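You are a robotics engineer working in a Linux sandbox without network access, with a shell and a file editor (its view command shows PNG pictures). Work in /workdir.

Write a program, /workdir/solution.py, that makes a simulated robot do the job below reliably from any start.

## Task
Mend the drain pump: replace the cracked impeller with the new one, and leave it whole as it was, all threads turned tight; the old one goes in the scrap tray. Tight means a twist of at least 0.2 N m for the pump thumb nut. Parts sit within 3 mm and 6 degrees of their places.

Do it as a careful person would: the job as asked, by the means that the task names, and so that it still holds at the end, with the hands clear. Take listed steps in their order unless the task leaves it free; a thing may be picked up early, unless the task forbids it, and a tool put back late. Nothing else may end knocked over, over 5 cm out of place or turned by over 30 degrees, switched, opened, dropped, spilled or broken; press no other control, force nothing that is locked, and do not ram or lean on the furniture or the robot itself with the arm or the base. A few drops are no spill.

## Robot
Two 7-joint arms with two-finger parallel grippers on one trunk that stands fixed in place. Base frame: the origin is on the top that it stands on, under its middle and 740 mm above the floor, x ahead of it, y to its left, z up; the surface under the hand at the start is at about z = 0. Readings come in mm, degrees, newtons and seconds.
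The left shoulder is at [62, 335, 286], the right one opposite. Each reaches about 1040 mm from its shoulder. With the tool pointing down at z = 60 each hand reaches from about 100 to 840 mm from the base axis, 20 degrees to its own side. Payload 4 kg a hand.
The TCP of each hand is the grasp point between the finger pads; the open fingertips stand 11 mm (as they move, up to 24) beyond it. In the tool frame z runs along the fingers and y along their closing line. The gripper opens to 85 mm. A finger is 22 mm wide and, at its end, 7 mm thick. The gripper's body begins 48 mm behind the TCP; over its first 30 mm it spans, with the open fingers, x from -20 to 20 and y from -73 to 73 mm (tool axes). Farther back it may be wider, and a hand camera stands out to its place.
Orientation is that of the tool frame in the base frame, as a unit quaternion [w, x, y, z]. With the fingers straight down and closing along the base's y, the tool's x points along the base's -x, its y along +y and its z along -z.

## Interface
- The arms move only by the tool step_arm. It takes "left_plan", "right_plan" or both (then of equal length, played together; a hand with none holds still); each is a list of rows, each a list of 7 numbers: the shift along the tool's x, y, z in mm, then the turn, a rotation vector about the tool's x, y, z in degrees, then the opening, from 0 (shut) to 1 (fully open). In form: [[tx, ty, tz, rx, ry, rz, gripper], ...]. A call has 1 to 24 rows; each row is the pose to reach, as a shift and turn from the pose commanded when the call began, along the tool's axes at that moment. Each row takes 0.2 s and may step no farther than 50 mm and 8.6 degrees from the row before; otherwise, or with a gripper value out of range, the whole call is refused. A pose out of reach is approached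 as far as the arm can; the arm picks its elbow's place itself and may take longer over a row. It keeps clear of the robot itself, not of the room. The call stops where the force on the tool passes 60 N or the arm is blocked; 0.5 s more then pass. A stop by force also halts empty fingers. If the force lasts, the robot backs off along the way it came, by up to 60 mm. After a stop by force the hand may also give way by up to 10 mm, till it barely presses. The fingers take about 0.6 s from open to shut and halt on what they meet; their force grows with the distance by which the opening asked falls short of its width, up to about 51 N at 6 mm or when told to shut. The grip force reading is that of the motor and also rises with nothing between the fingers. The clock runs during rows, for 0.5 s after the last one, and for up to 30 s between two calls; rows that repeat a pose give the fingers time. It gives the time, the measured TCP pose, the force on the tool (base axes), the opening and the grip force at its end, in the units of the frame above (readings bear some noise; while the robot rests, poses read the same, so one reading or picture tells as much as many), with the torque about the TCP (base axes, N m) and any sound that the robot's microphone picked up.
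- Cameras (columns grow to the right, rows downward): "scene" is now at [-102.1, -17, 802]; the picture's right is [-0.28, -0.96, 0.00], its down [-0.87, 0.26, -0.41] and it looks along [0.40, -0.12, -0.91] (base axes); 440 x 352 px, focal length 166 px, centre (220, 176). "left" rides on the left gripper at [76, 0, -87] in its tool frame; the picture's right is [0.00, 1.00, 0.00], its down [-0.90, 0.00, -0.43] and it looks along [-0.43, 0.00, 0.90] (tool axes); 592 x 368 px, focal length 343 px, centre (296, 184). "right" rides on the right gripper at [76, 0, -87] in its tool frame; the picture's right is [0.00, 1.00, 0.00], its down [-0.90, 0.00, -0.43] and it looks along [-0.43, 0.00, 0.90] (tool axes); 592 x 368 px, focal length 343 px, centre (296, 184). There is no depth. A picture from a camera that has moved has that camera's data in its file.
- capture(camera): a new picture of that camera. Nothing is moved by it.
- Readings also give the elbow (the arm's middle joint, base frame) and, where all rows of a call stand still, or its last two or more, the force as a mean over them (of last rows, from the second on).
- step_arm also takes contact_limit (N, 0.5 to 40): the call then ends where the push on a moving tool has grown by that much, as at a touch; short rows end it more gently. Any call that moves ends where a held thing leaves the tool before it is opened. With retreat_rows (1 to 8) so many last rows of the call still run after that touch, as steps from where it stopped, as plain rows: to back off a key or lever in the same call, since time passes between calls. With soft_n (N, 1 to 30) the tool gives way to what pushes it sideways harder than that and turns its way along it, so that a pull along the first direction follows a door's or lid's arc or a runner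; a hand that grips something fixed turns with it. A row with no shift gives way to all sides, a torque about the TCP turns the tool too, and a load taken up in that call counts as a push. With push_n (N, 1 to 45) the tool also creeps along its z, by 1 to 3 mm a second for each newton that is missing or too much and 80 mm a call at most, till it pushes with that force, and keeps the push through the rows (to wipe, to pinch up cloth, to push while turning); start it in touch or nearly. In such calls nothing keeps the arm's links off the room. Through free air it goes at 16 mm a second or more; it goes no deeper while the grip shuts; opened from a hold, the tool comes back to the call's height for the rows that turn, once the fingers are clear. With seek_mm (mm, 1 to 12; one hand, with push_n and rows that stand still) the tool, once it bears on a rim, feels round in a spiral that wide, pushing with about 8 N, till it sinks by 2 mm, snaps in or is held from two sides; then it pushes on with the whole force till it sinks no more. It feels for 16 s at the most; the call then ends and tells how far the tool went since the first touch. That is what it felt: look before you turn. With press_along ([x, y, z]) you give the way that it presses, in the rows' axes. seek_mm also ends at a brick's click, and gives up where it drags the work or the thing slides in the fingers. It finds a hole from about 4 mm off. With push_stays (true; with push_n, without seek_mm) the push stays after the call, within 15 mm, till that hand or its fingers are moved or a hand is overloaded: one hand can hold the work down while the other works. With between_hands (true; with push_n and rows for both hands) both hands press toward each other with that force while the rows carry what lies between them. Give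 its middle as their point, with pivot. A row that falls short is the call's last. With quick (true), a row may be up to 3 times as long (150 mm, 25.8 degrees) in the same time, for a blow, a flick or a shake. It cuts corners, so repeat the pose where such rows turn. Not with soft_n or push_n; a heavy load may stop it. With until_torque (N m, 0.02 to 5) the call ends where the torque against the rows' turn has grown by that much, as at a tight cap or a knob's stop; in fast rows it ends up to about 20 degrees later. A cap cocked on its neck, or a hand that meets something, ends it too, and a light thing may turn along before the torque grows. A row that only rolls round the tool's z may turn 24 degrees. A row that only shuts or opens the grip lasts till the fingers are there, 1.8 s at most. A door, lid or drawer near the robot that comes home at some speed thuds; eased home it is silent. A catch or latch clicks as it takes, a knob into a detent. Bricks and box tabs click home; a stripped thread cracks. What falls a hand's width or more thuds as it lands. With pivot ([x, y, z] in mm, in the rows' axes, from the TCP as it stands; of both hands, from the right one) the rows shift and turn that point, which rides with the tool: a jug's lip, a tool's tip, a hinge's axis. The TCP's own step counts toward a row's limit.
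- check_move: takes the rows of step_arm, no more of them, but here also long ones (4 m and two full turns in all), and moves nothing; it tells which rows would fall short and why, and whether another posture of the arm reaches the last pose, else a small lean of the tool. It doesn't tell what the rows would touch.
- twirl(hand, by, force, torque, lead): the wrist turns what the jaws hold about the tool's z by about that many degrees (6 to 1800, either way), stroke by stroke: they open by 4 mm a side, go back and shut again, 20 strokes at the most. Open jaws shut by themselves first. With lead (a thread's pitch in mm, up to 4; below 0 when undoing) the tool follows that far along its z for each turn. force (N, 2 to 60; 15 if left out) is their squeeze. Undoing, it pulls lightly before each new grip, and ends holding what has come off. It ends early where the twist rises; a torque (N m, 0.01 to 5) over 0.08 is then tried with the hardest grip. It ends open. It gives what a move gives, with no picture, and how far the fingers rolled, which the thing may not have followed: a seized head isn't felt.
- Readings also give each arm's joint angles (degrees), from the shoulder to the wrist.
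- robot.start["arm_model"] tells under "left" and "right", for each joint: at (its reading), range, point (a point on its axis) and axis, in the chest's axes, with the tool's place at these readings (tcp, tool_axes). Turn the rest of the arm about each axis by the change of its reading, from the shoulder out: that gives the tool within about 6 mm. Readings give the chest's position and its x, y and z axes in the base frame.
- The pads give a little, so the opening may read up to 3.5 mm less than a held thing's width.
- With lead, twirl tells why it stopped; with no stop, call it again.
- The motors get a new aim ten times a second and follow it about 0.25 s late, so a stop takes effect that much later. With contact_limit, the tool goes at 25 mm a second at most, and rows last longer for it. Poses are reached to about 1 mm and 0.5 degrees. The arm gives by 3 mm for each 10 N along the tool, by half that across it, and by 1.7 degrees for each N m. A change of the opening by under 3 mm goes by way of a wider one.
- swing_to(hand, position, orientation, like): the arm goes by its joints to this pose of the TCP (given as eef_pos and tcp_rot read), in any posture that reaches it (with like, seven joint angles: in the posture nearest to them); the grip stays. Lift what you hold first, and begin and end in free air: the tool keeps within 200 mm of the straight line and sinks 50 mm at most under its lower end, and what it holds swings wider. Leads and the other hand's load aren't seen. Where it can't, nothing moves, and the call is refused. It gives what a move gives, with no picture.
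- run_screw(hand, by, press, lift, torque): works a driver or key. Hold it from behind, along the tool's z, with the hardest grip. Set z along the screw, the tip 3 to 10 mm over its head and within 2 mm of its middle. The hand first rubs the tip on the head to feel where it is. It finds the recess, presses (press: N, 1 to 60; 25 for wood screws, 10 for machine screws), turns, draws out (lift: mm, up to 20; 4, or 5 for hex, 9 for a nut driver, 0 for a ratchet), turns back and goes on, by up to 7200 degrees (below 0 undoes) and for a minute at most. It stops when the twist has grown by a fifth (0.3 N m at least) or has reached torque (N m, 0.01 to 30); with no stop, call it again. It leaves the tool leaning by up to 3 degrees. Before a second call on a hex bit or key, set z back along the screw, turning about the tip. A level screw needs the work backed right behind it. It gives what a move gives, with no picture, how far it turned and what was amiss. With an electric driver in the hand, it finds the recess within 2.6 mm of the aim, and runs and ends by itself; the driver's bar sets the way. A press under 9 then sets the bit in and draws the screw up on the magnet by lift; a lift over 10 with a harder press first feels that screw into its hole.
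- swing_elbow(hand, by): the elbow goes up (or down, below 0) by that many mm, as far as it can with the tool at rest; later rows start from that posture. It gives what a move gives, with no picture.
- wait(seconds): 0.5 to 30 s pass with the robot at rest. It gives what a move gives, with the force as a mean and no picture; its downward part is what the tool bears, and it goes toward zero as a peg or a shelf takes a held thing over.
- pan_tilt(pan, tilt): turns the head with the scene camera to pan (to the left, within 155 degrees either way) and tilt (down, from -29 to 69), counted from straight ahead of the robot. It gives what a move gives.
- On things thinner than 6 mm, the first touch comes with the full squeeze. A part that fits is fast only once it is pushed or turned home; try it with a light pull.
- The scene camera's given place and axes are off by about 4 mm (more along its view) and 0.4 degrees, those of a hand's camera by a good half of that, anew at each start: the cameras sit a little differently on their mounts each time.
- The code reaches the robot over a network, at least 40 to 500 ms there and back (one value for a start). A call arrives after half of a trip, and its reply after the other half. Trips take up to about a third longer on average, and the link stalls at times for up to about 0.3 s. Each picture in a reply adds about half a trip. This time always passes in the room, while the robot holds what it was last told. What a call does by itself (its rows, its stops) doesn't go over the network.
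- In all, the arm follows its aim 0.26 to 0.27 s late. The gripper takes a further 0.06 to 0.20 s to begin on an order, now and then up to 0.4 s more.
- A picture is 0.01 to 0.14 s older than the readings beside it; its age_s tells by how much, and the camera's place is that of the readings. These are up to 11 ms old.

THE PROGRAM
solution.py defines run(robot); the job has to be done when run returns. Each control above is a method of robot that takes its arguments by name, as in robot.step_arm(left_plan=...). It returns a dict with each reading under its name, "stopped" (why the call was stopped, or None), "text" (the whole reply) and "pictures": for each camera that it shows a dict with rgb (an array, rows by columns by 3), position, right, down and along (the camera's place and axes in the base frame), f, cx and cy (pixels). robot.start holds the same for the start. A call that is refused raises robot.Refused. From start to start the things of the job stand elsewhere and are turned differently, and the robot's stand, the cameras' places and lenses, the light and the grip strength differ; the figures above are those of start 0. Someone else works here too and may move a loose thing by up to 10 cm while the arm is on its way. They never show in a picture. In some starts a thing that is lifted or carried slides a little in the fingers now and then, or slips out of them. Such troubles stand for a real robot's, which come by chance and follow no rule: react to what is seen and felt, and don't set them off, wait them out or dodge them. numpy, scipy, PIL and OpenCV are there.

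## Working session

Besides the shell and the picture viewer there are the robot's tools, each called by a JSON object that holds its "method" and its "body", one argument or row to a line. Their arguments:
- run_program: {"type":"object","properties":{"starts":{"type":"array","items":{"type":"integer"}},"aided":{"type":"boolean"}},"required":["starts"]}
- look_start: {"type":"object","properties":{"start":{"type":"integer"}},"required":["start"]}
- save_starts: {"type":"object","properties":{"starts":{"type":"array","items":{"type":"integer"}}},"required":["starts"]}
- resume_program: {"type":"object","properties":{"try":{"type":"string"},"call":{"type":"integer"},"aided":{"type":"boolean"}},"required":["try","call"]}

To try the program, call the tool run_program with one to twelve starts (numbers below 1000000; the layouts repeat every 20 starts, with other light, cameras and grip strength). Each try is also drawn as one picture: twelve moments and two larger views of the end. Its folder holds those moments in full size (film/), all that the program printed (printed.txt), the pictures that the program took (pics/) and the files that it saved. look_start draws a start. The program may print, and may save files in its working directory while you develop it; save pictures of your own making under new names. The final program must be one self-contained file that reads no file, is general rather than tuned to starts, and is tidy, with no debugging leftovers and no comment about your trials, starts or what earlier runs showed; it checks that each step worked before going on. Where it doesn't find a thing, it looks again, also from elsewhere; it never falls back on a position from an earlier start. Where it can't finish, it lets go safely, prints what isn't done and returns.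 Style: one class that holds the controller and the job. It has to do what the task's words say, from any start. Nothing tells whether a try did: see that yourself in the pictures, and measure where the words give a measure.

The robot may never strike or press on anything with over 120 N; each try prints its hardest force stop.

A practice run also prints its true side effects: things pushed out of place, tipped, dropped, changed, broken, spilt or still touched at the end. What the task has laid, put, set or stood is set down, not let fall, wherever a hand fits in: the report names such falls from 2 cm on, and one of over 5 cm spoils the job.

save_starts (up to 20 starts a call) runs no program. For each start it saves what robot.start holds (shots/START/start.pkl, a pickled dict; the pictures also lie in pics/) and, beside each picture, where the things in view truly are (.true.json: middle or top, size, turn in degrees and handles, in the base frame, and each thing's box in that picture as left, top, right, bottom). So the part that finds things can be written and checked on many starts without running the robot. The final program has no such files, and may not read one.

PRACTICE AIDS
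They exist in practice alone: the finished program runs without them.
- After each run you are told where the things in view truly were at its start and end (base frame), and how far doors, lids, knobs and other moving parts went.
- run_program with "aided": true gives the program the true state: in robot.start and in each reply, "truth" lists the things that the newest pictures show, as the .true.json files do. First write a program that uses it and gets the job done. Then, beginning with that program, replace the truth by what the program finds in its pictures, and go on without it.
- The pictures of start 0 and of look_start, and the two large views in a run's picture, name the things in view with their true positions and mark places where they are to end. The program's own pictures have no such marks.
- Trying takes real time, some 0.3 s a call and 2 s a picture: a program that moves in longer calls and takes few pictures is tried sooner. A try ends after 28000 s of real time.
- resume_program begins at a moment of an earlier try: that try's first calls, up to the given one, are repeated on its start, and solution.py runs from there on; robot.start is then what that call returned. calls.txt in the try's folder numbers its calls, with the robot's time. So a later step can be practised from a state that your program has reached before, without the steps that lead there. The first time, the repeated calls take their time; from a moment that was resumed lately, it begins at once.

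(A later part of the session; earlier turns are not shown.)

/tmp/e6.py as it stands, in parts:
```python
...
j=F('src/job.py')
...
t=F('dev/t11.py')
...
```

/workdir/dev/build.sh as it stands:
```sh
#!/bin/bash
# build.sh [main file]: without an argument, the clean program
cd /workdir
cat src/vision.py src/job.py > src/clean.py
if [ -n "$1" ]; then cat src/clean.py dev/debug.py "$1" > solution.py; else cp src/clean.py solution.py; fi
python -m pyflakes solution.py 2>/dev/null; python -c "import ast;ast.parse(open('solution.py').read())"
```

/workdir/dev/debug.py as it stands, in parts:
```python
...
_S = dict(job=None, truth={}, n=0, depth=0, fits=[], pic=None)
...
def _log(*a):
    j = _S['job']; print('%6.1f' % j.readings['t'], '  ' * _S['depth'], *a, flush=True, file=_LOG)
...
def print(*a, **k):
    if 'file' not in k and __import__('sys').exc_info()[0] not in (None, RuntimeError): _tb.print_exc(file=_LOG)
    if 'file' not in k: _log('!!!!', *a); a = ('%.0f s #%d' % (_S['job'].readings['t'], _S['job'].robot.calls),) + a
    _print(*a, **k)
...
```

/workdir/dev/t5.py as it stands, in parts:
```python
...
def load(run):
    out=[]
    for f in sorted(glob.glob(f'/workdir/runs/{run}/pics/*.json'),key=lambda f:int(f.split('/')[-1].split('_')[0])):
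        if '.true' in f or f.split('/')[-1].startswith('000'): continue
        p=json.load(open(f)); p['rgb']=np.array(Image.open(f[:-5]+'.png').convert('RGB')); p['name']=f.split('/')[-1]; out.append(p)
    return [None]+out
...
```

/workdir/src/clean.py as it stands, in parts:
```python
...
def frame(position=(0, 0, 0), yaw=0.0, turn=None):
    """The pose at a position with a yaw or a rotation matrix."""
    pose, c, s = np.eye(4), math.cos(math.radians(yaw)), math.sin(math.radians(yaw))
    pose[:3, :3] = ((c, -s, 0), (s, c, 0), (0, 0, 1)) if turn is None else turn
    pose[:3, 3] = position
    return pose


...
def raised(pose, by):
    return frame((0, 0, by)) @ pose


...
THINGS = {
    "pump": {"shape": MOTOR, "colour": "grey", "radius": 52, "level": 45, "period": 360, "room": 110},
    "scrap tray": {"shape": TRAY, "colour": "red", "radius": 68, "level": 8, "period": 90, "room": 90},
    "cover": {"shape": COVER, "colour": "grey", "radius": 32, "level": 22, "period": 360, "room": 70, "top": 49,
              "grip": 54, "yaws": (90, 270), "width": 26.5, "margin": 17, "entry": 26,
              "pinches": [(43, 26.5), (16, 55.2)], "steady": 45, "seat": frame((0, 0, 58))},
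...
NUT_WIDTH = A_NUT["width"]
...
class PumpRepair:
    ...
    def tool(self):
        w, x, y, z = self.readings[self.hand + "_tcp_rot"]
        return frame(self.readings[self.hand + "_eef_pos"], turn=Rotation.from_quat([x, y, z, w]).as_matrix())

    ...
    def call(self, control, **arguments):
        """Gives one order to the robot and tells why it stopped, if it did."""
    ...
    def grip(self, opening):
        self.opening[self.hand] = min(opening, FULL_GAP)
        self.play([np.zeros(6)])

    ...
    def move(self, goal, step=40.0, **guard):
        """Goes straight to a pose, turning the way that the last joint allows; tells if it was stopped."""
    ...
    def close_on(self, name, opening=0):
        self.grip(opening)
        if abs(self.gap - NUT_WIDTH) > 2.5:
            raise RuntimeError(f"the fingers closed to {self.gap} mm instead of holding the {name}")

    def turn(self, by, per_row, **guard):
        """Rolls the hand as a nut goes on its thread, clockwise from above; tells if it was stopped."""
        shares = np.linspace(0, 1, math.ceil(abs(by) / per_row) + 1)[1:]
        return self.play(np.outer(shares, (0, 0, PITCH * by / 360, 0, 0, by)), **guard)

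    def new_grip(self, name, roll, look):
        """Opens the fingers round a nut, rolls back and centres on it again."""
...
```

```bash
cd /workdir && cut -c1-700 runs/028_start12/log.txt; ls runs/028_start12/pics
```

```text
 210.8  CHECK every row is in reach
 210.8  #19 step_arm {} [195.5, 265.9, 133.5] F [0.3, 0.4, 0.1] T -0.03 gap 26.0 q [60, 56, -43, 61, 36, 75, 70] elb [242, -32, 522] 
 212.3  after t: 212.3 | left_eef_pos: [322.4, 219.7, 725.6] | left_tcp_rot: [0.077, 0.905, -0.188, 0.373] | left_contact_force: [0.2, 0.8, 0.4] | left_ft_torque: [-0.02, 0.02, 0.0] | left_finger_gap: 85.4 | left_grasp_force: 0.1 | left_joint angles: [22.3, -16.2, 0.7, 51.9, -1.1, 99.5, 1.3] | left_elbow: [-41.8, 380.6, 690.7] | right_eef_pos: [195.5, 265.9, 133.5] | right_tcp_rot: [0.001, 0.11, 0.994, -0.003] | right_contact_force: [0.3, 0.4, 0.1] | right_ft_torque: [0.0, -0.02, -0.03] | right_finger_gap: 26.0 | right_grasp_force: 41.4 | right_joint angles: [59.6, 56.4, -43.1, 60.9, 36.2, 75.1, 69.6] | right_elbow: [242.0, -32.5, 521.7] | right hand out of reach, approached as far as the ar
 212.3  CHECK right hand would fall short: row 3 (row 3: the arm would meet the other arm; short by 10.0 mm and 0.0 degrees; no clear posture reaches the last pose from here; it does with the tool turned by [3.0, 15.0, 0.0] degrees about the base axes)
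 212.3  CHECK right hand would fall short: row 1, 2, 3, 4, 5, 6 (row 1: the arm would meet the other arm; short by 0.0 mm and 16.0 degrees; another posture of the arm reaches the last pose)
 212.3  #20 step_arm {} [195.7, 265.8, 133.1] F [-0.7, -0.4, 0.5] T 0.0 gap 26.0 q [60, 56, -43, 61, 36, 75, 70] elb [242, -32, 522] 
 213.6  after roll t: 213.6 | left_eef_pos: [322.4, 219.7, 725.6] | left_tcp_rot: [0.077, 0.905, -0.188, 0.373] | left_contact_force: [0.1, -0.3, -0.4] | left_ft_torque: [-0.01, 0.03, -0.01] | left_finger_gap: 85.4 | left_grasp_force: 0.1 | left_joint angles: [22.3, -16.2, 0.7, 51.9, -1.1, 99.5, 1.3] | left_elbow: [-41.8, 380.6, 690.7] | right_eef_pos: [195.7, 265.8, 133.1] | right_tcp_rot: [0.001, 0.11, 0.994, -0.003] | right_contact_force: [-0.7, -0.4, 0.5] | right_ft_torque: [0.0, 0.0, 0.0] | right_finger_gap: 26.0 | right_grasp_force: 41.3 | right_joint angles: [59.6, 56.5, -43.1, 60.9, 36.2, 75.1, 69.6] | right_elbow: [242.0, -32.5, 521.7] | right hand out of reach, approached as far as
 213.6  CHECK right hand would fall short: row 3 (row 3: the arm would meet the other arm; short by 10.0 mm and 0.0 degrees; no clear posture reaches the last pose from here; it does with the tool turned by [3.0, 15.0, 0.0] degrees about the base axes)
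 213.6  #21 step_arm {} [195.3, 264.9, 142.1] F [-0.5, 0.7, -0.1] T 0.04 gap 26.0 q [60, 56, -43, 60, 36, 76, 70] elb [239, -34, 526] 
 214.8  after rise t: 214.8 | left_eef_pos: [322.4, 219.7, 725.6] | left_tcp_rot: [0.077, 0.905, -0.188, 0.373] | left_contact_force: [-0.1, -0.5, -0.3] | left_ft_torque: [0.0, 0.0, 0.02] | left_finger_gap: 85.4 | left_grasp_force: 0.1 | left_joint angles: [22.3, -16.2, 0.7, 51.9, -1.1, 99.5, 1.3] | left_elbow: [-41.8, 380.6, 690.7] | right_eef_pos: [195.3, 264.9, 142.1] | right_tcp_rot: [0.0, 0.11, 0.994, -0.004] | right_contact_force: [-0.5, 0.7, -0.1] | right_ft_torque: [0.01, -0.03, 0.04] | right_finger_gap: 26.0 | right_grasp_force: 41.2 | right_joint angles: [59.6, 55.8, -43.3, 60.4, 35.8, 76.1, 69.8] | right_elbow: [238.7, -34.2, 525.9] | right hand out of reach, approached as far as 
 214.8  CHECK -120 (195, 265, 111) right hand would fall short: row 1 (row 1: joint 7 at its end (1 is at the shoulder); short by 5.0 mm and 27.0 degrees; another posture of the arm reaches the last pose)
 214.8  CHECK -120 (195, 265, 165) right hand would fall short: row 1 (row 1: joint 7 at its end (1 is at the shoulder); short by 4.0 mm and 28.0 degrees; another posture of the arm reaches the last pose)
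 214.8  CHECK -120 (195, 265, 260) right hand would fall short: row 1 (row 1: joint 6, 7 at its end (1 is at the shoulder); short by 25.0 mm and 32.0 degrees; another posture of the arm reaches the last pose)
 214.8  CHECK -120 (100, 180, 111) right hand would fall short: row 1 (row 1: joint 7 at its end (1 is at the shoulder); short by 9.0 mm and 11.0 degrees; another posture of the arm reaches the last pose)
 214.8  CHECK -120 (100, 180, 180) right hand would fall short: row 1 (row 1: joint 6, 7 at its end (1 is at the shoulder); short by 9.0 mm and 12.0 degrees; another posture of the arm reaches the last pose)
 214.8  CHECK -120 (150, 230, 111) right hand would fall short: row 1 (row 1: joint 7 at its end (1 is at the shoulder); short by 9.0 mm and 21.0 degrees; another posture of the arm reaches the last pose)
 214.8  CHECK -120 (150, 230, 180) right hand would fall short: row 1 (row 1: joint 6, 7 at its end (1 is at the shoulder); short by 10.0 mm and 22.0 degrees; another posture of the arm reaches the last pose)
 214.8  CHECK -120 (196, 410, 30) right hand would fall short: row 1 (row 1: the arm would meet the other arm; short by 183.0 mm and 152.0 degrees; no clear posture reaches the last pose from here; it does with the tool turned by [15.0, 1.0, 0.0] degrees about the base axes)
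 214.8  CHECK -120 (196, 410, 160) right hand would fall short: row 1 (row 1: the arm would meet the other arm; short by 146.0 mm and 152.0 degrees; no clear posture reaches the last pose from here; it does with the tool turned by [30.0, 3.0, 0.0] degrees about the base axes)
 214.8  CHECK -90 (195, 265, 111) right hand would fall short: row 1 (row 1: the arm would meet the other arm; short by 31.0 mm and 180.0 degrees; another posture of the arm reaches the last pose)
 214.8  CHECK -90 (195, 265, 165) right hand would fall short: row 1 (row 1: the arm would meet the other arm; short by 23.0 mm and 180.0 degrees; another posture of the arm reaches the last pose)
 214.8  CHECK -90 (195, 265, 260) right hand would fall short: row 1 (row 1: the arm would meet the other arm; short by 118.0 mm and 180.0 degrees; another posture of the arm reaches the last pose)
 214.8  CHECK -90 (100, 180, 111) right hand would fall short: row 1 (row 1: the arm would meet the other arm; short by 131.0 mm and 172.0 degrees; another posture of the arm reaches the last pose)
 214.8  CHECK -90 (100, 180, 180) right hand would fall short: row 1 (row 1: the arm would meet the other arm; short by 133.0 mm and 172.0 degrees; another posture of the arm reaches the last pose)
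 214.8  CHECK -90 (150, 230, 111) right hand would fall short: row 1 (row 1: the arm would meet the other arm; short by 65.0 mm and 176.0 degrees; another posture of the arm reaches the last pose)
 214.8  CHECK -90 (150, 230, 180) right hand would fall short: row 1 (row 1: the arm would meet the other arm; short by 69.0 mm and 176.0 degrees; another posture of the arm reaches the last pose)
 214.8  CHECK -90 (196, 410, 30) right hand would fall short: row 1 (row 1: the arm would meet the other arm; short by 183.0 mm and 177.0 degrees; no clear posture reaches the last pose from here; it does with the tool turned by [15.0, -3.0, 0.0] degrees about the base axes)
 214.8  CHECK -90 (196, 410, 160) right hand would fall short: row 1 (row 1: the arm would meet the other arm; short by 146.0 mm and 177.0 degrees; no clear posture reaches the last pose from here; it does with the tool turned by [30.0, -5.0, 0.0] degrees about the base axes)
 214.8  CHECK -60 (195, 265, 111) right hand would fall short: row 1 (row 1: the arm would meet the other arm; short by 31.0 mm and 149.0 degrees; another posture of the arm reaches the last pose)
 214.8  CHECK -60 (195, 265, 165) right hand would fall short: row 1 (row 1: the arm would meet the other arm; short by 23.0 mm and 149.0 degrees; another posture of the arm reaches the last pose)
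 214.8  CHECK -60 (195, 265, 260) right hand would fall short: row 1 (row 1: the arm would meet the other arm; short by 118.0 mm and 149.0 degrees; another posture of the arm reaches the last pose)
 214.8  CHECK -60 (100, 180, 111) right hand would fall short: row 1 (row 1: the arm would meet the other arm; short by 131.0 mm and 141.0 degrees; another posture of the arm reaches the last pose)
 214.8  CHECK -60 (100, 180, 180) right hand would fall short: row 1 (row 1: the arm would meet the other arm; short by 133.0 mm and 141.0 degrees; another posture of the arm reaches the last pose)
 214.8  CHECK -60 (150, 230, 111) right hand would fall short: row 1 (row 1: the arm would meet the other arm; short by 65.0 mm and 146.0 degrees; another posture of the arm reaches the last pose)
 214.8  CHECK -60 (150, 230, 180) right hand would fall short: row 1 (row 1: the arm would meet the other arm; short by 69.0 mm and 146.0 degrees; another posture of the arm reaches the last pose)
 214.8  CHECK -60 (196, 410, 30) right hand would fall short: row 1 (row 1: the arm would meet the other arm; short by 183.0 mm and 147.0 degrees; no clear posture reaches the last pose from here; it does with the tool turned by [14.0, 5.0, 0.0] degrees about the base axes)
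 214.8  CHECK -60 (196, 410, 160) right hand would fall short: row 1 (row 1: the arm would meet the other arm; short by 146.0 mm and 147.0 degrees; no clear posture reaches the last pose from here; it does with the tool turned by [28.0, 10.0, 0.0] degrees about the base axes)
 214.8  CHECK -30 (195, 265, 111) right hand would fall short: row 1 (row 1: the arm would meet the other arm; short by 31.0 mm and 120.0 degrees; another posture of the arm reaches the last pose)
 214.8  CHECK -30 (195, 265, 165) right hand would fall short: row 1 (row 1: the arm would meet the other arm; short by 23.0 mm and 120.0 degrees; another posture of the arm reaches the last pose)
 214.8  CHECK -30 (195, 265, 260) right hand would fall short: row 1 (row 1: the arm would meet the other arm; short by 118.0 mm and 120.0 degrees; another posture of the arm reaches the last pose)
 214.8  CHECK -30 (100, 180, 111) right hand would fall short: row 1 (row 1: the arm would meet the other arm; short by 131.0 mm and 112.0 degrees; another posture of the arm reaches the last pose)
 214.8  CHECK -30 (100, 180, 180) right hand would fall short: row 1 (row 1: the arm would meet the other arm; short by 133.0 mm and 112.0 degrees; another posture of the arm reaches the last pose)
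 214.8  CHECK -30 (150, 230, 111) right hand would fall short: row 1 (row 1: the arm would meet the other arm; short by 65.0 mm and 116.0 degrees; another posture of the arm reaches the last pose)
 214.8  CHECK -30 (150, 230, 180) right hand would fall short: row 1 (row 1: the arm would meet the other arm; short by 69.0 mm and 116.0 degrees; another posture of the arm reaches the last pose)
 214.8  CHECK -30 (196, 410, 30) right hand would fall short: row 1 (row 1: the arm would meet the other arm; short by 183.0 mm and 117.0 degrees; no clear posture reaches the last pose from here; it does with the tool turned by [15.0, 1.0, 0.0] degrees about the base axes)
 214.8  CHECK -30 (196, 410, 160) right hand would fall short: row 1 (row 1: the arm would meet the other arm; short by 146.0 mm and 117.0 degrees; no clear posture reaches the last pose from here; it does with the tool turned by [30.0, 3.0, 0.0] degrees about the base axes)
 214.8  CHECK 0 (195, 265, 111) right hand would fall short: row 1 (row 1: the arm would meet the other arm; short by 31.0 mm and 90.0 degrees; another posture of the arm reaches the last pose)
 214.8  CHECK 0 (195, 265, 165) right hand would fall short: row 1 (row 1: the arm would meet the other arm; short by 23.0 mm and 90.0 degrees; another posture of the arm reaches the last pose)
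 214.8  CHECK 0 (195, 265, 260) right hand would fall short: row 1 (row 1: the arm would meet the other arm; short by 118.0 mm and 90.0 degrees; another posture of the arm reaches the last pose)
 214.8  CHECK 0 (100, 180, 111) right hand would fall short: row 1 (row 1: the arm would meet the other arm; short by 131.0 mm and 81.0 degrees; another posture of the arm reaches the last pose)
 214.8  CHECK 0 (100, 180, 180) right hand would fall short: row 1 (row 1: the arm would meet the other arm; short by 133.0 mm and 81.0 degrees; another posture of the arm reaches the last pose)
 214.8  CHECK 0 (150, 230, 111) right hand would fall short: row 1 (row 1: the arm would meet the other arm; short by 65.0 mm and 86.0 degrees; another posture of the arm reaches the last pose)
 214.8  CHECK 0 (150, 230, 180) right hand would fall short: row 1 (row 1: the arm would meet the other arm; short by 69.0 mm and 86.0 degrees; another posture of the arm reaches the last pose)
 214.8  CHECK 0 (196, 410, 30) right hand would fall short: row 1 (row 1: the arm would meet the other arm; short by 183.0 mm and 87.0 degrees; no clear posture reaches the last pose from here; it does with the tool turned by [15.0, -3.0, 0.0] degrees about the base axes)
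 214.8  CHECK 0 (196, 410, 160) right hand would fall short: row 1 (row 1: the arm would meet the other arm; short by 146.0 mm and 87.0 degrees; no clear posture reaches the last pose from here; it does with the tool turned by [25.0, 17.0, 0.0] degrees about the base axes)
 214.8  CHECK 30 (195, 265, 111) right hand would fall short: row 1 (row 1: the arm would meet the other arm; short by 31.0 mm and 60.0 degrees; another posture of the arm reaches the last pose)
 214.8  CHECK 30 (195, 265, 165) right hand would fall short: row 1 (row 1: the arm would meet the other arm; short by 23.0 mm and 60.0 degrees; another posture of the arm reaches the last pose)
 214.8  CHECK 30 (195, 265, 260) right hand would fall short: row 1 (row 1: the arm would meet the other arm; short by 119.0 mm and 60.0 degrees; another posture of the arm reaches the last pose)
 214.8  CHECK 30 (100, 180, 111) right hand would fall short: row 1 (row 1: the arm would meet the other arm; short by 131.0 mm and 52.0 degrees; another posture of the arm reaches the last pose)
 214.8  CHECK 30 (100, 180, 180) right hand would fall short: row 1 (row 1: the arm would meet the other arm; short by 133.0 mm and 52.0 degrees; no clear posture reaches the last pose from here; it does with the tool turned by [5.0, 14.0, 0.0] degrees about the base axes)
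 214.8  CHECK 30 (150, 230, 111) right hand would fall short: row 1 (row 1: the arm would meet the other arm; short by 65.0 mm and 56.0 degrees; no clear posture reaches the last pose from here; it does with the tool turned by [-5.0, 14.0, 0.0] degrees about the base axes)
 214.8  CHECK 30 (150, 230, 180) right hand would fall short: row 1 (row 1: the arm would meet the other arm; short by 69.0 mm and 56.0 degrees; no clear posture reaches the last pose from here; it does with the tool turned by [-5.0, 14.0, 0.0] degrees about the base axes)
 214.8  CHECK 30 (196, 410, 30) right hand would fall short: row 1 (row 1: the arm would meet the other arm; short by 183.0 mm and 57.0 degrees; no clear posture reaches the last pose from here; it does with the tool turned by [14.0, 5.0, 0.0] degrees about the base axes)
 214.8  CHECK 30 (196, 410, 160) right hand would fall short: row 1 (row 1: the arm would meet the other arm; short by 146.0 mm and 57.0 degrees; no clear posture reaches the last pose from here; it does with the tool turned by [28.0, 10.0, 0.0] degrees about the base axes)
 214.8  CHECK 60 (195, 265, 111) every row is in reach
 214.8  CHECK 60 (195, 265, 165) right hand would fall short: row 1 (row 1: the arm would meet the other arm; short by 23.0 mm and 29.0 degrees; another posture of the arm reaches the last pose)
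 214.8  CHECK 60 (195, 265, 260) right hand would fall short: row 1 (row 1: the arm would meet the other arm; short by 119.0 mm and 29.0 degrees; another posture of the arm reaches the last pose)
 214.8  CHECK 60 (100, 180, 111) right hand would fall short: row 1 (row 1: the arm would meet the other arm; short by 131.0 mm and 21.0 degrees; another posture of the arm reaches the last pose)
 214.8  CHECK 60 (100, 180, 180) right hand would fall short: row 1 (row 1: the arm would meet the other arm; short by 133.0 mm and 21.0 degrees; another posture of the arm reaches the last pose)
 214.8  CHECK 60 (150, 230, 111) right hand would fall short: row 1 (row 1: the arm would meet the other arm; short by 65.0 mm and 27.0 degrees; no clear posture reaches the last pose from here; it does with the tool turned by [-2.0, 15.0, 0.0] degrees about the base axes)
 214.8  CHECK 60 (150, 230, 180) right hand would fall short: row 1 (row 1: the arm would meet the other arm; short by 69.0 mm and 27.0 degrees; no clear posture reaches the last pose from here; it does with the tool turned by [-2.0, 15.0, 0.0] degrees about the base axes)
 214.8  CHECK 60 (196, 410, 30) right hand would fall short: row 1 (row 1: the arm would meet the other arm; short by 183.0 mm and 28.0 degrees; no clear posture reaches the last pose from here; it does with the tool turned by [15.0, 1.0, 0.0] degrees about the base axes)
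 214.8  CHECK 60 (196, 410, 160) right hand would fall short: row 1 (row 1: the arm would meet the other arm; short by 146.0 mm and 28.0 degrees; no clear posture reaches the last pose from here; it does with the tool turned by [30.0, 3.0, 0.0] degrees about the base axes)
 214.8  CHECK 90 (195, 265, 111) every row is in reach
 214.8  CHECK 90 (195, 265, 165) right hand would fall short: row 1 (row 1: the arm would meet the other arm; short by 22.0 mm and 1.0 degrees; another posture of the arm reaches the last pose)
 214.8  CHECK 90 (195, 265, 260) right hand would fall short: row 1 (row 1: the arm would meet the other arm; short by 117.0 mm and 0.0 degrees; another posture of the arm reaches the last pose)
 214.8  CHECK 90 (100, 180, 111) right hand would fall short: row 1 (row 1: the arm would meet the other arm; short by 131.0 mm and 9.0 degrees; another posture of the arm reaches the last pose)
 214.8  CHECK 90 (100, 180, 180) right hand would fall short: row 1 (row 1: the arm would meet the other arm; short by 133.0 mm and 9.0 degrees; another posture of the arm reaches the last pose)
 214.8  CHECK 90 (150, 230, 111) right hand would fall short: row 1 (row 1: the arm would meet the other arm; short by 65.0 mm and 4.0 degrees; no clear posture reaches the last pose from here; it does with the tool turned by [-9.0, 12.0, 0.0] degrees about the base axes)
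 214.8  CHECK 90 (150, 230, 180) right hand would fall short: row 1 (row 1: the arm would meet the other arm; short by 69.0 mm and 4.0 degrees; another posture of the arm reaches the last pose)
 214.8  CHECK 90 (196, 410, 30) right hand would fall short: row 1 (row 1: the arm would meet the other arm; short by 183.0 mm and 3.0 degrees; no clear posture reaches the last pose from here; it does with the tool turned by [25.0, 17.0, 0.0] degrees about the base axes)
 214.8  CHECK 90 (196, 410, 160) right hand would fall short: row 1 (row 1: the arm would meet the other arm; short by 146.0 mm and 3.0 degrees; no clear posture reaches the last pose from here; it does with the tool turned by [25.0, 17.0, 0.0] degrees about the base axes)
 214.8  CHECK 120 (195, 265, 111) every row is in reach
 214.8  CHECK 120 (195, 265, 165) every row is in reach
 214.8  CHECK 120 (195, 265, 260) every row is in reach
 214.8  CHECK 120 (100, 180, 111) right hand would fall short: row 1 (row 1: the arm would meet the other arm; short by 131.0 mm and 39.0 degrees; another posture of the arm reaches the last pose)
 214.8  CHECK 120 (100, 180, 180) right hand would fall short: row 1 (row 1: the arm would meet the other arm; short by 133.0 mm and 39.0 degrees; another posture of the arm reaches the last pose)
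 214.8  CHECK 120 (150, 230, 111) right hand would fall short: row 1 (row 1: the arm would meet the other arm; short by 65.0 mm and 33.0 degrees; another posture of the arm reaches the last pose)
 214.8  CHECK 120 (150, 230, 180) right hand would fall short: row 1 (row 1: the arm would meet the other arm; short by 69.0 mm and 33.0 degrees; another posture of the arm reaches the last pose)
 214.8  CHECK 120 (196, 410, 30) right hand would fall short: row 1 (row 1: the arm would meet the other arm; short by 183.0 mm and 32.0 degrees; no clear posture reaches the last pose from here; it does with the tool turned by [28.0, 10.0, 0.0] degrees about the base axes)
 214.8  CHECK 120 (196, 410, 160) right hand would fall short: row 1 (row 1: the arm would meet the other arm; short by 146.0 mm and 32.0 degrees; no clear posture reaches the last pose from here; it does with the tool turned by [28.0, 10.0, 0.0] degrees about the base axes)
 214.8  !!!! END real 47 s, cpu 1 s, pics 0 calls 21
150_right.json
150_right.png
158_scene.json
158_scene.png
```

```bash
cd /workdir && python -c "
import pickle;r=pickle.load(open('shots/12/start.pkl','rb'));print(r['arm_model']['right']['range'])" && cat > dev/m_exp.py <<'E'
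_VERBOSE = True
_FROM = ('027_start12', 135)
def _t(j, tag=''):
    j.call(lambda: dict(j.robot.capture(camera='right'), stopped=None))
    n = min(_S['truth']['pump thumb nut'], key=lambda t: math.dist(t['centre'][:2], j.tool[:2, 3])); m = _S['truth']['drain pump motor'][0]
    _log('   ', tag, 'nut', n['centre'], n['foot_top_z'], 'tilt', n['tilt'], 'rel', (n['yaw'] - m['yaw']) % 360, 'motor', m['centre'], m['yaw'], m['tilt'], 'cover', _S['truth']['pump cover'][0]['foot_top_z'])
def _main(j):
    j.hand = 'right'; j.opening['right'] = 0; name = 'second nut'
    j.fitted[name] = raised(THINGS[name]['seat'], 6); j.loose['pump'] = frame((208.3, 215.5, 0), -71.7)
    _t(j, 'after lift'); _log({k: v for k, v in _S['truth']['pump thumb nut'][0].items()})
    j.grip(NUT_WIDTH + 6); _t(j, 'opened')
    j.new_grip(name, -90, False); _t(j, 'regrip')
    j.close_on(name, NUT_WIDTH - 3.5); _t(j, 'closed')
    for k in range(3):
        j.turn(-10, 5, until_torque=0.1); _t(j, 'turn')
    for k in range(2):
        j.turn(10, 5, until_torque=0.1); _t(j, 'back')
    j.close_on(name)
    for k in range(4):
        j.move(raised(j.tool, 2), 1); _t(j, 'lift')
E
dev/build.sh dev/m_exp.py
```

```text
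[[-175.0, 175.0], [-126.0, 126.0], [-175.0, 175.0], [2.0, 145.0], [-175.0, 175.0], [-117.0, 117.0], [-175.0, 175.0]]
```

{"method": "resume_program", "body": {
  "try": "027_start12",
  "call": 238,
  "aided": true
}}

```text
start 12: the program ran to its end; ended at 424 s after 29 calls; force stops 0; side effects: pmp nut1 is still touched; picture: runs/029_start12/film.png
truly, at the start (base frame, mm): drain pump motor middle [211.0, 216.0, 42.0], turned -76.0 degrees; new impeller middle [196.0, 410.0, 9.0], turned -42.0 degrees; pump cover middle [196.0, 213.0, 82.0], turned -76.0 degrees; pump thumb nut middle [200.0, 263.0, 84.0], turned -76.0 degrees; pump thumb nut middle [223.0, 170.0, 84.0], turned -76.0 degrees; pmp scrap top [272.0, -23.0, 4.0], turned 134.0 degrees; scrap tray middle [272.0, -23.0, 7.0], turned 134.0 degrees; green glass cloth middle [303.0, 647.0, 22.0], its own corners [[358.0, 699.0, 7.0], [318.0, 600.0, 1.0], [367.0, 617.0, 32.0], [238.0, 773.0, 1.0]], 25% lying open; drain pump leaflet middle [623.0, 158.0, 133.0], turned -91.0 degrees; spares tray middle [321.0, 436.0, 7.0], turned -72.0 degrees
truly, at the end (base frame, mm): drain pump motor middle [211.0, 213.0, 46.0], turned -72.0 degrees; new impeller middle [196.0, 410.0, 9.0], turned -42.0 degrees; pump cover middle [195.0, 211.0, 85.0], turned -72.0 degrees; pump thumb nut middle [224.0, 170.0, 96.0], turned 118.0 degrees; cracked impeller middle [209.0, 215.0, 73.0], turned -72.0 degrees; pmp scrap top [272.0, -23.0, 4.0], turned 134.0 degrees; scrap tray middle [272.0, -23.0, 7.0], turned 134.0 degrees; spares tray middle [321.0, 436.0, 7.0], turned -72.0 degrees; drain pump leaflet middle [623.0, 158.0, 133.0], turned -91.0 degrees
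424 s #164 END real 28 s, cpu 1 s, pics 13 calls 164
```

```bash
cd /workdir && sed 's/ q \[.*elb \[[^]]*\]//' runs/029_start12/log.txt | cut -c1-230
```

```text
 402.0      after lift nut [223.0, 169.0, 94.0] [82.0, 106.0] tilt 1 rel 208.0 motor [208.0, 215.0, 42.0] -72.0 0 cover [58.0, 106.0]
 402.0  {'name': 'pump thumb nut', 'centre': [355.0, 259.0, 12.0], 'size': [26.0, 26.0, 24.0], 'yaw': 33.0, 'tilt': 0, 'foot_top_z': [0.0, 24.0]}
 402.0  #137 step_arm {} [223.1, 169.3, 114.4] F [-0.1, -0.6, -0.9] T -0.01 gap 31.5 
 403.4      opened nut [223.0, 170.0, 90.0] [78.0, 102.0] tilt 0 rel 209.0 motor [208.0, 215.0, 42.0] -72.0 0 cover [58.0, 106.0]
 403.4  #139 step_arm {} [223.2, 169.4, 114.5] F [-0.4, -0.6, 0.3] T 0.03 gap 31.5 
 404.5  #140 step_arm {} [222.2, 170.2, 115.2] F [0.4, -0.2, 0.0] T 0.01 gap 31.5 
 407.7  #141 step_arm {} [224.5, 168.7, 110.7] F [0.6, 0.1, 0.3] T 0.01 gap 31.5 
 408.6  #142 step_arm {} [223.2, 170.1, 111.1] F [-0.4, -0.7, 0.5] T 0.02 gap 31.5 
 409.5      regrip nut [223.0, 170.0, 90.0] [78.0, 102.0] tilt 0 rel 209.0 motor [208.0, 215.0, 42.0] -72.0 0 cover [58.0, 106.0]
 409.5  #144 step_arm {} [223.2, 169.9, 111.1] F [-0.4, -2.4, 0.1] T -0.01 gap 25.7 
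 410.8      closed nut [223.0, 170.0, 90.0] [78.0, 102.0] tilt 0 rel 209.0 motor [208.0, 215.0, 42.0] -72.0 0 cover [58.0, 106.0]
 410.8  #146 step_arm {'until_torque': 0.1} [223.1, 170.4, 110.9] F [-0.7, -0.3, -0.5] T 0.02 gap 26.0 ['stopped in row 2 (right hand): the torque grew by the amount asked; the commanded pose is now the measured one']
 412.1      turn nut [224.0, 170.0, 90.0] [78.0, 102.0] tilt 0 rel 206.0 motor [209.0, 215.0, 42.0] -71.0 0 cover [58.0, 106.0]
 412.1  #148 step_arm {'until_torque': 0.1} [223.5, 170.2, 110.9] F [-1.2, -0.2, -0.7] T 0.0 gap 25.6 ['stopped in row 2 (right hand): the torque grew by the amount asked; the commanded pose is now the measured one']
 413.6      turn nut [224.0, 170.0, 90.0] [78.0, 102.0] tilt 0 rel 208.0 motor [209.0, 215.0, 42.0] -71.0 0 cover [58.0, 106.0]
 413.6  #150 step_arm {'until_torque': 0.1} [223.6, 169.8, 111.0] F [0.3, 0.0, 1.1] T -0.12 gap 25.2 
 414.9      turn nut [224.0, 170.0, 90.0] [78.0, 102.0] tilt 0 rel 210.0 motor [209.0, 215.0, 42.0] -71.0 0 cover [58.0, 106.0]
 414.9  #152 step_arm {'until_torque': 0.1} [223.2, 169.6, 110.9] F [0.1, 0.0, 0.1] T 0.02 gap 25.2 
 416.2      back nut [224.0, 170.0, 90.0] [78.0, 102.0] tilt 0 rel 201.0 motor [209.0, 215.0, 42.0] -71.0 0 cover [58.0, 106.0]
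 416.2  #154 step_arm {'until_torque': 0.1} [223.2, 169.6, 110.9] F [0.6, 0.1, -0.2] T 0.01 gap 25.2 
 417.6      back nut [224.0, 170.0, 90.0] [78.0, 102.0] tilt 0 rel 190.0 motor [209.0, 215.0, 42.0] -71.0 0 cover [58.0, 106.0]
 417.6  #156 step_arm {} [223.2, 169.6, 110.9] F [-0.4, 0.0, 0.6] T 0.01 gap 25.2 
 418.9  #157 step_arm {} [223.1, 169.5, 111.0] F [0.5, 1.0, -3.8] T 0.02 gap 25.2 
 420.0      lift nut [223.0, 169.0, 90.0] [78.0, 102.0] tilt 0 rel 191.0 motor [208.0, 215.0, 42.0] -72.0 0 cover [58.0, 106.0]
 420.0  #159 step_arm {} [223.1, 170.0, 112.9] F [-1.0, 0.2, -4.6] T 0.01 gap 25.2 
 421.3      lift nut [224.0, 170.0, 92.0] [80.0, 104.0] tilt 1 rel 191.0 motor [209.0, 214.0, 43.0] -72.0 1 cover [58.0, 108.0]
 421.3  #161 step_arm {} [223.2, 169.5, 115.1] F [-0.7, 0.1, -5.7] T 0.02 gap 25.2 
 422.6      lift nut [224.0, 169.0, 94.0] [82.0, 107.0] tilt 2 rel 191.0 motor [210.0, 213.0, 45.0] -72.0 2 cover [58.0, 111.0]
 422.6  #163 step_arm {} [222.9, 169.9, 116.7] F [-0.3, -0.6, -6.8] T -0.02 gap 25.2 
 424.0      lift nut [224.0, 170.0, 96.0] [83.0, 109.0] tilt 3 rel 190.0 motor [211.0, 213.0, 46.0] -72.0 3 cover [57.0, 113.0]
 424.0  !!!! END real 28 s, cpu 1 s, pics 13 calls 164
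```

```bash
cd /workdir && python - <<'E'
t=open('dev/m_exp.py').read()
t=t[:t.index("    _t(j, 'after lift')")]+'''    def lift():
        j.close_on(name); a = j.tool
        j.move(raised(a, 3), 1); j.call(j.robot.wait, seconds=0.5); _t(j, 'LIFT')
        free = j.readings['right_contact_force'][2] > -2.5
        if free: j.move(raised(a, 5), 1)
        else: j.move(a, 1)
        _log('FREE' if free else 'HELD'); return free
    def trial(back):
        j.new_grip(name, min(-90 + back, 90), False); j.close_on(name, NUT_WIDTH - 3.5); _t(j, 'TRIAL %d' % back)
        if back: j.turn(back, 15, until_torque=0.1); _t(j, 'in')
        j.turn(-180, 10, until_torque=0.1); _t(j, 'out')
        if lift(): return
        j.new_grip(name, -90, False); j.close_on(name, NUT_WIDTH - 3.5)
        j.turn(-180, 10, until_torque=0.1); _t(j, 'out again')
        lift()
    for back in (0, 45, 120): trial(back)
'''
open('dev/m_exp.py','w').write(t)
E
dev/build.sh dev/m_exp.py
```

```text
(no output)
```

{"method": "resume_program", "body": {
  "try": "027_start12",
  "call": 238,
  "aided": true
}}

```text
start 12: the program ran to its end; ended at 469 s after 58 calls; force stops 0; side effects: pmp nut1 is still touched; picture: runs/030_start12/film.png
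truly, at the start (base frame, mm): drain pump motor middle [211.0, 216.0, 42.0], turned -76.0 degrees; new impeller middle [196.0, 410.0, 9.0], turned -42.0 degrees; pump cover middle [196.0, 213.0, 82.0], turned -76.0 degrees; pump thumb nut middle [200.0, 263.0, 84.0], turned -76.0 degrees; pump thumb nut middle [223.0, 170.0, 84.0], turned -76.0 degrees; pmp scrap top [272.0, -23.0, 4.0], turned 134.0 degrees; scrap tray middle [272.0, -23.0, 7.0], turned 134.0 degrees; green glass cloth middle [303.0, 647.0, 22.0], its own corners [[358.0, 699.0, 7.0], [318.0, 600.0, 1.0], [367.0, 617.0, 32.0], [238.0, 773.0, 1.0]], 25% lying open; drain pump leaflet middle [623.0, 158.0, 133.0], turned -91.0 degrees; spares tray middle [321.0, 436.0, 7.0], turned -72.0 degrees
truly, at the end (base frame, mm): drain pump motor middle [208.0, 216.0, 42.0], turned -71.0 degrees; new impeller middle [196.0, 410.0, 9.0], turned -42.0 degrees; pump cover middle [195.0, 210.0, 82.0], turned -71.0 degrees; pump thumb nut middle [355.0, 259.0, 12.0], turned 33.0 degrees; pump thumb nut middle [222.0, 170.0, 96.0], turned -33.0 degrees; cracked impeller middle [209.0, 215.0, 69.0], turned -71.0 degrees; pmp scrap top [272.0, -23.0, 4.0], turned 134.0 degrees; scrap tray middle [272.0, -23.0, 7.0], turned 134.0 degrees; spares tray middle [321.0, 436.0, 7.0], turned -72.0 degrees; drain pump leaflet middle [623.0, 158.0, 133.0], turned -91.0 degrees
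469 s #193 END real 73 s, cpu 1 s, pics 13 calls 193
```

```bash
cd /workdir && sed 's/ q \[.*elb \[[^]]*\]//' runs/030_start12/log.txt | grep -v "step_arm {} " | cut -c1-190
```

```text
 410.4      TRIAL 0 nut [223.0, 169.0, 90.0] [78.0, 102.0] tilt 0 rel 209.0 motor [208.0, 215.0, 42.0] -72.0 0 cover [58.0, 106.0]
 410.4  #143 step_arm {'until_torque': 0.1} [223.8, 169.3, 111.1] F [-0.1, -0.2, 1.0] T -0.03 gap 25.7 ['stopped in row 2 (right hand): the torque grew by the amount asked; the commanded pos
 411.6      out nut [223.0, 169.0, 90.0] [78.0, 102.0] tilt 0 rel 202.0 motor [208.0, 215.0, 42.0] -72.0 0 cover [58.0, 106.0]
 414.2  #147 wait {'seconds': 0.5} [223.5, 168.1, 111.5] F [0.0, -0.3, -4.9] T 0.02 gap 25.7 
 415.4      LIFT nut [223.0, 168.0, 91.0] [78.0, 103.0] tilt 0 rel 202.0 motor [208.0, 214.0, 42.0] -72.0 0 cover [58.0, 107.0]
 416.7  HELD
 423.8  #156 step_arm {'until_torque': 0.1} [223.6, 170.0, 111.5] F [0.7, 0.2, -1.0] T 0.01 gap 25.5 ['stopped in row 4 (right hand): the torque grew by the amount asked; the commanded pose 
 425.3      out again nut [228.0, 170.0, 90.0] [78.0, 102.0] tilt 0 rel 206.0 motor [211.0, 215.0, 42.0] -69.0 0 cover [58.0, 106.0]
 428.4  #160 wait {'seconds': 0.5} [223.0, 169.1, 114.3] F [0.1, -0.1, 0.6] T -0.01 gap 25.5 
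 429.6      LIFT nut [228.0, 170.0, 93.0] [81.0, 105.0] tilt 0 rel 206.0 motor [211.0, 214.0, 42.0] -69.0 0 cover [58.0, 106.0]
 431.1  FREE
 436.2      TRIAL 45 nut [228.0, 170.0, 90.0] [78.0, 102.0] tilt 0 rel 207.0 motor [211.0, 215.0, 42.0] -69.0 0 cover [58.0, 106.0]
 436.2  #169 step_arm {'until_torque': 0.1} [222.9, 170.3, 111.3] F [-0.5, 0.6, 0.4] T 0.0 gap 25.5 
 438.6      in nut [226.0, 169.0, 90.0] [78.0, 102.0] tilt 0 rel 163.0 motor [210.0, 214.0, 42.0] -70.0 0 cover [58.0, 106.0]
 438.6  #171 step_arm {'until_torque': 0.1} [223.8, 170.4, 113.2] F [1.9, -0.5, -0.4] T -0.01 gap 25.1 
 443.1      out nut [221.0, 171.0, 92.0] [78.0, 105.0] tilt 5 rel 342.0 motor [207.0, 216.0, 42.0] -72.0 0 cover [58.0, 106.0]
 446.5  #175 wait {'seconds': 0.5} [223.4, 170.1, 115.0] F [0.4, 0.5, -0.8] T 0.01 gap 25.1 
 447.6      LIFT nut [221.0, 171.0, 94.0] [80.0, 107.0] tilt 5 rel 342.0 motor [207.0, 216.0, 42.0] -72.0 0 cover [58.0, 106.0]
 449.2  FREE
 456.3      TRIAL 120 nut [222.0, 171.0, 90.0] [78.0, 102.0] tilt 0 rel 340.0 motor [207.0, 216.0, 42.0] -72.0 0 cover [58.0, 106.0]
 456.3  #185 step_arm {'until_torque': 0.1} [223.8, 170.7, 110.8] F [-2.5, -0.3, 2.2] T -0.03 gap 25.3 
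 459.4      in nut [225.0, 171.0, 90.0] [78.0, 102.0] tilt 0 rel 218.0 motor [208.0, 216.0, 42.0] -70.0 0 cover [58.0, 106.0]
 459.4  #187 step_arm {'until_torque': 0.1} [225.3, 169.8, 111.2] F [1.2, 1.6, -0.8] T 0.01 gap 25.3 
 463.9      out nut [224.0, 170.0, 90.0] [78.0, 102.0] tilt 0 rel 37.0 motor [209.0, 216.0, 42.0] -70.0 0 cover [58.0, 106.0]
 466.5  #191 wait {'seconds': 0.5} [224.8, 170.2, 113.5] F [1.4, 0.1, 1.0] T 0.0 gap 24.8 
 467.7      LIFT nut [224.0, 170.0, 92.0] [80.0, 104.0] tilt 0 rel 37.0 motor [208.0, 216.0, 42.0] -70.0 0 cover [58.0, 106.0]
 469.2  FREE
 469.2  !!!! END real 73 s, cpu 1 s, pics 13 calls 193
```

```bash
cd /workdir && for s in 5 11; do grep -B9 -A14 "swung round" runs/027_start$s/log.txt | sed 's/ q \[.*elb \[[^]]*\]//' | cut -c1-200; echo; done; grep -h "tighten" runs/027_start{5,11,17}/log.txt | cut -c1-160
```

```text
 639.9  > fasten first nut right #361
 639.9    > fit first nut right #361
 639.9      > pick first nut right #361
 648.7        pic 54 spot first nut True met 0.90 of 1 [] (333.1 138.1 0.0 y-179.9 l0.0) TRUE [333.0, 138.0] z0.0 yaw 20.0 tilt 0 0.1s
 652.1        lower short -1.1 (334.1 137.7 58.9 y-119.6 l0.2)
 652.1        pic 55 spot first nut True met 0.74 of 1 [] (333.2 138.1 0.0 y-179.9 l0.0) TRUE [333.0, 138.0] z0.0 yaw 20.0 tilt 0 0.1s
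 657.6        pic 56 hold 0 first nut  met 0.58 of 1 [] [-0.07  0.86 33.59] (332.5 138.4 0.0 y-179.9 l0.0) TRUE [332.0, 139.0] z0.0 yaw 19.0 tilt 0 0.1s
 659.9      > put pump 6 right #373
 663.2        pic 57 hold 2 first nut SWUNG met 0.71 of 4 [0.69 0.56 0.51] [-2.89  0.35 35.46] (240.6 57.9 128.6 y-176.2 l3.1) TRUE [241.0, 60.0] z130.0 yaw 23.0 tilt 0 0.1s
 663.2  !!!! Trouble: the first nut has swung round in the fingers
 663.2  > free_the_hand right #376
 663.2    free place first nut [354. 117.]
 663.2    > put 0 right #376
 672.0      pic 58 hold 2 first nut  met 0.73 of 4 [0.72 0.68 0.67] [-2.89  0.45 35.21] (355.9 117.2 8.6 y-179.6 l0.0) TRUE [356.0, 119.0] z9.0 yaw 19.0 tilt 3 0.1s
 675.5      #384 step_arm {'contact_limit': 5.0} [354.6, 118.4, 33.9] F [0.4, -0.4, 1.1] T -0.02 gap 25.8 ["stopped in row 7 (right hand): the force on the tool changed by as much as was asked; the co
 677.8      lower short 10.6 (354.6 118.4 33.9 y-119.8 l2.9)
 680.7  > fasten first nut right #386
 680.7    > fit first nut right #386
 680.7      > pick first nut right #386
 682.1        pic 59 spot first nut True met 0.87 of 1 [] (355.2 119.9 0.0 y-179.6 l0.0) TRUE [355.0, 120.0] z0.0 yaw 20.0 tilt 0 0.1s
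 685.5        pic 60 spot first nut True met 0.77 of 1 [] (355.4 119.9 0.0 y-179.6 l0.0) TRUE [355.0, 120.0] z0.0 yaw 20.0 tilt 0 0.1s
 691.9        pic 61 hold 0 first nut  met 0.60 of 1 [] [ 0.99  0.51 33.  ] (355.7 119.7 -0.0 y-179.6 l0.0) TRUE [355.0, 120.0] z0.0 yaw 19.0 tilt 0 0.1s
 694.2      > put pump 6 right #396
 697.6        pic 62 hold 2 first nut  met 0.64 of 4 [0.63 0.58 0.48] [ 0.99  0.5  33.11] (241.8 61.5 129.2 y-176.7 l0.2) TRUE [241.0, 62.0] z129.0 yaw 22.0 tilt 0 0.2s

 535.6  > fit cover right #346
 535.6    > pick cover right #346
 538.4      #349 swing_to {'hand': 'right'} [327.1, -219.8, 726.1] F [-0.2, 0.1, 0.3] T -0.02 gap 36.2 
 541.3      #350 swing_to {'hand': 'left'} [202.2, -132.5, 260.1] F [0.5, 1.0, 0.2] T 0.0 gap 44.1 
 547.4      pic 50 spot cover True met 0.77 of 6 [0.77 0.55 0.23 0.21] (202.6 -132.9 0.0 y178.9 l0.0) TRUE [203.0, -118.0] z0.0 yaw 179.0 tilt 0 1.5s
 551.3      pic 51 spot cover True met 0.74 of 3 [0.59 0.52] (202.7 -132.7 0.0 y178.9 l0.0) TRUE [203.0, -118.0] z0.0 yaw 179.0 tilt 0 0.2s
 558.4      pic 52 hold 0 cover  met 0.66 of 1 [] [ 0.04 -0.25 53.2 ] (202.4 -132.6 0.0 y178.8 l0.0) TRUE [203.0, -118.0] z0.0 yaw 179.0 tilt 0 0.1s
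 560.1    > put pump 26 left #362
 565.1      pic 53 hold 2 cover SWUNG met 0.71 of 4 [0.71 0.68 0.27] [ 5.75 -0.16 61.08] (390.8 -131.8 122.8 y-74.0 l10.0) TRUE [373.0, -137.0] z112.0 yaw -74.0 tilt 10 0.3s
 565.1  !!!! Trouble: the cover has swung round in the fingers
 565.1  > free_the_hand left #365
 565.1    free place cover [ 207. -165.]
 565.1    > put 0 left #365
 575.6      pic 54 hold 2 cover  met 0.69 of 4 [0.69 0.69 0.68] [ 5.75 -0.5  60.56] (206.6 -164.7 9.0 y-149.8 l0.1) TRUE [199.0, -152.0] z9.0 yaw -150.0 tilt 0 0.3s
 577.7      #373 step_arm {'contact_limit': 5.0} [208.2, -169.8, 60.6] F [-1.1, -0.5, 0.8] T 0.04 gap 26.5 ["stopped in row 7 (left hand): the force on the tool changed by as much as was asked; the co
 579.6      lower short 12.0 (208.2 -169.8 60.6 y119.9 l10.0)
 582.2  > fit cover left #375
 582.2    > pick cover left #375
 583.2      pic 55 spot cover True met 0.75 of 6 [0.67 0.53 0.2  0.19] (205.8 -166.2 0.0 y-150.4 l0.0) TRUE [199.0, -153.0] z0.0 yaw -150.0 tilt 0 1.7s
 587.2      lower short -1.4 (204.3 -166.3 83.6 y119.8 l0.1)
 587.2      pic 56 spot cover True met 0.68 of 3 [0.48 0.47] (206.1 -166.2 0.0 y-150.4 l0.0) TRUE [199.0, -153.0] z0.0 yaw -150.0 tilt 0 0.2s
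 594.1      pic 57 hold 0 cover  met 0.67 of 1 [] [-1.73 -0.17 53.99] (206.9 -164.9 0.0 y-150.2 l0.0) TRUE [199.0, -152.0] z0.0 yaw -150.0 tilt 0 0.1s
 596.0    > put pump 26 left #386
 600.1      pic 58 hold 2 cover  met 0.70 of 4 [0.69 0.45 0.33] [-1.73 -0.3  54.39] (384.8 -133.8 127.7 y-73.9 l0.2) TRUE [371.0, -138.0] z128.0 yaw -74.0 tilt 0 0.4s

 890.7    tighten ('first nut', 0.36) True turned 17.0 (246.2 64.9 111.1 y-92.4 l0.3) nut rel 86 z 84.0 motor [243.0, 17.0, 42.0] -93.0
 898.1    tighten ('first nut', 0.28) True turned 6.6 (245.8 65.2 110.9 y-82.0 l0.7) nut rel 86 z 84.0 motor [243.0, 17.0, 42.0] -93.0
1104.3    tighten ('second nut', 0.36) True turned 20.2 (235.1 -33.8 110.8 y-100.6 l0.3) nut rel 105 z 84.0 motor [242.0, 13.0, 42.0] -98.0
1113.9    tighten ('second nut', 0.28) True turned 0.5 (235.8 -34.7 111.4 y-81.2 l0.1) nut rel 105 z 84.0 motor [242.0, 13.0, 42.0] -97.0
 810.8    tighten ('first nut', 0.36) True turned 23.4 (365.4 -88.3 110.8 y142.4 l0.6) nut rel 112 z 84.0 motor [380.0, -134.0, 42.0] -73.0
 817.6    tighten ('first nut', 0.28) True turned 0.9 (365.0 -88.3 110.6 y164.7 l0.2) nut rel 110 z 84.0 motor [380.0, -134.0, 42.0] -72.0
1006.6    tighten ('second nut', 0.36) True turned 38.6 (393.3 -185.9 110.5 y123.9 l0.4) nut rel 70 z 84.0 motor [385.0, -139.0, 42.0] -80.0
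1016.0    tighten ('second nut', 0.28) True turned 6.6 (394.4 -186.3 110.2 y155.8 l0.5) nut rel 70 z 84.0 motor [385.0, -139.0, 42.0] -79.0
 926.2    tighten ('first nut', 0.36) True turned 32.7 (242.1 -13.6 109.0 y124.9 l0.2) nut rel 118 z 84.0 motor [212.0, -50.0, 42.0] -128.0
 935.2    tighten ('first nut', 0.28) True turned 2.3 (240.6 -12.0 109.9 y155.0 l0.2) nut rel 117 z 84.0 motor [212.0, -50.0, 42.0] -127.0
1147.5    tighten ('second nut', 0.36) True turned 32.1 (183.7 -88.9 110.2 y114.0 l0.4) nut rel 137 z 84.0 motor [212.0, -50.0, 42.0] -127.0
1156.1    tighten ('second nut', 0.28) True turned 1.9 (184.2 -88.5 110.9 y144.6 l0.4) nut rel 136 z 84.0 motor [212.0, -50.0, 42.0] -126.0
```

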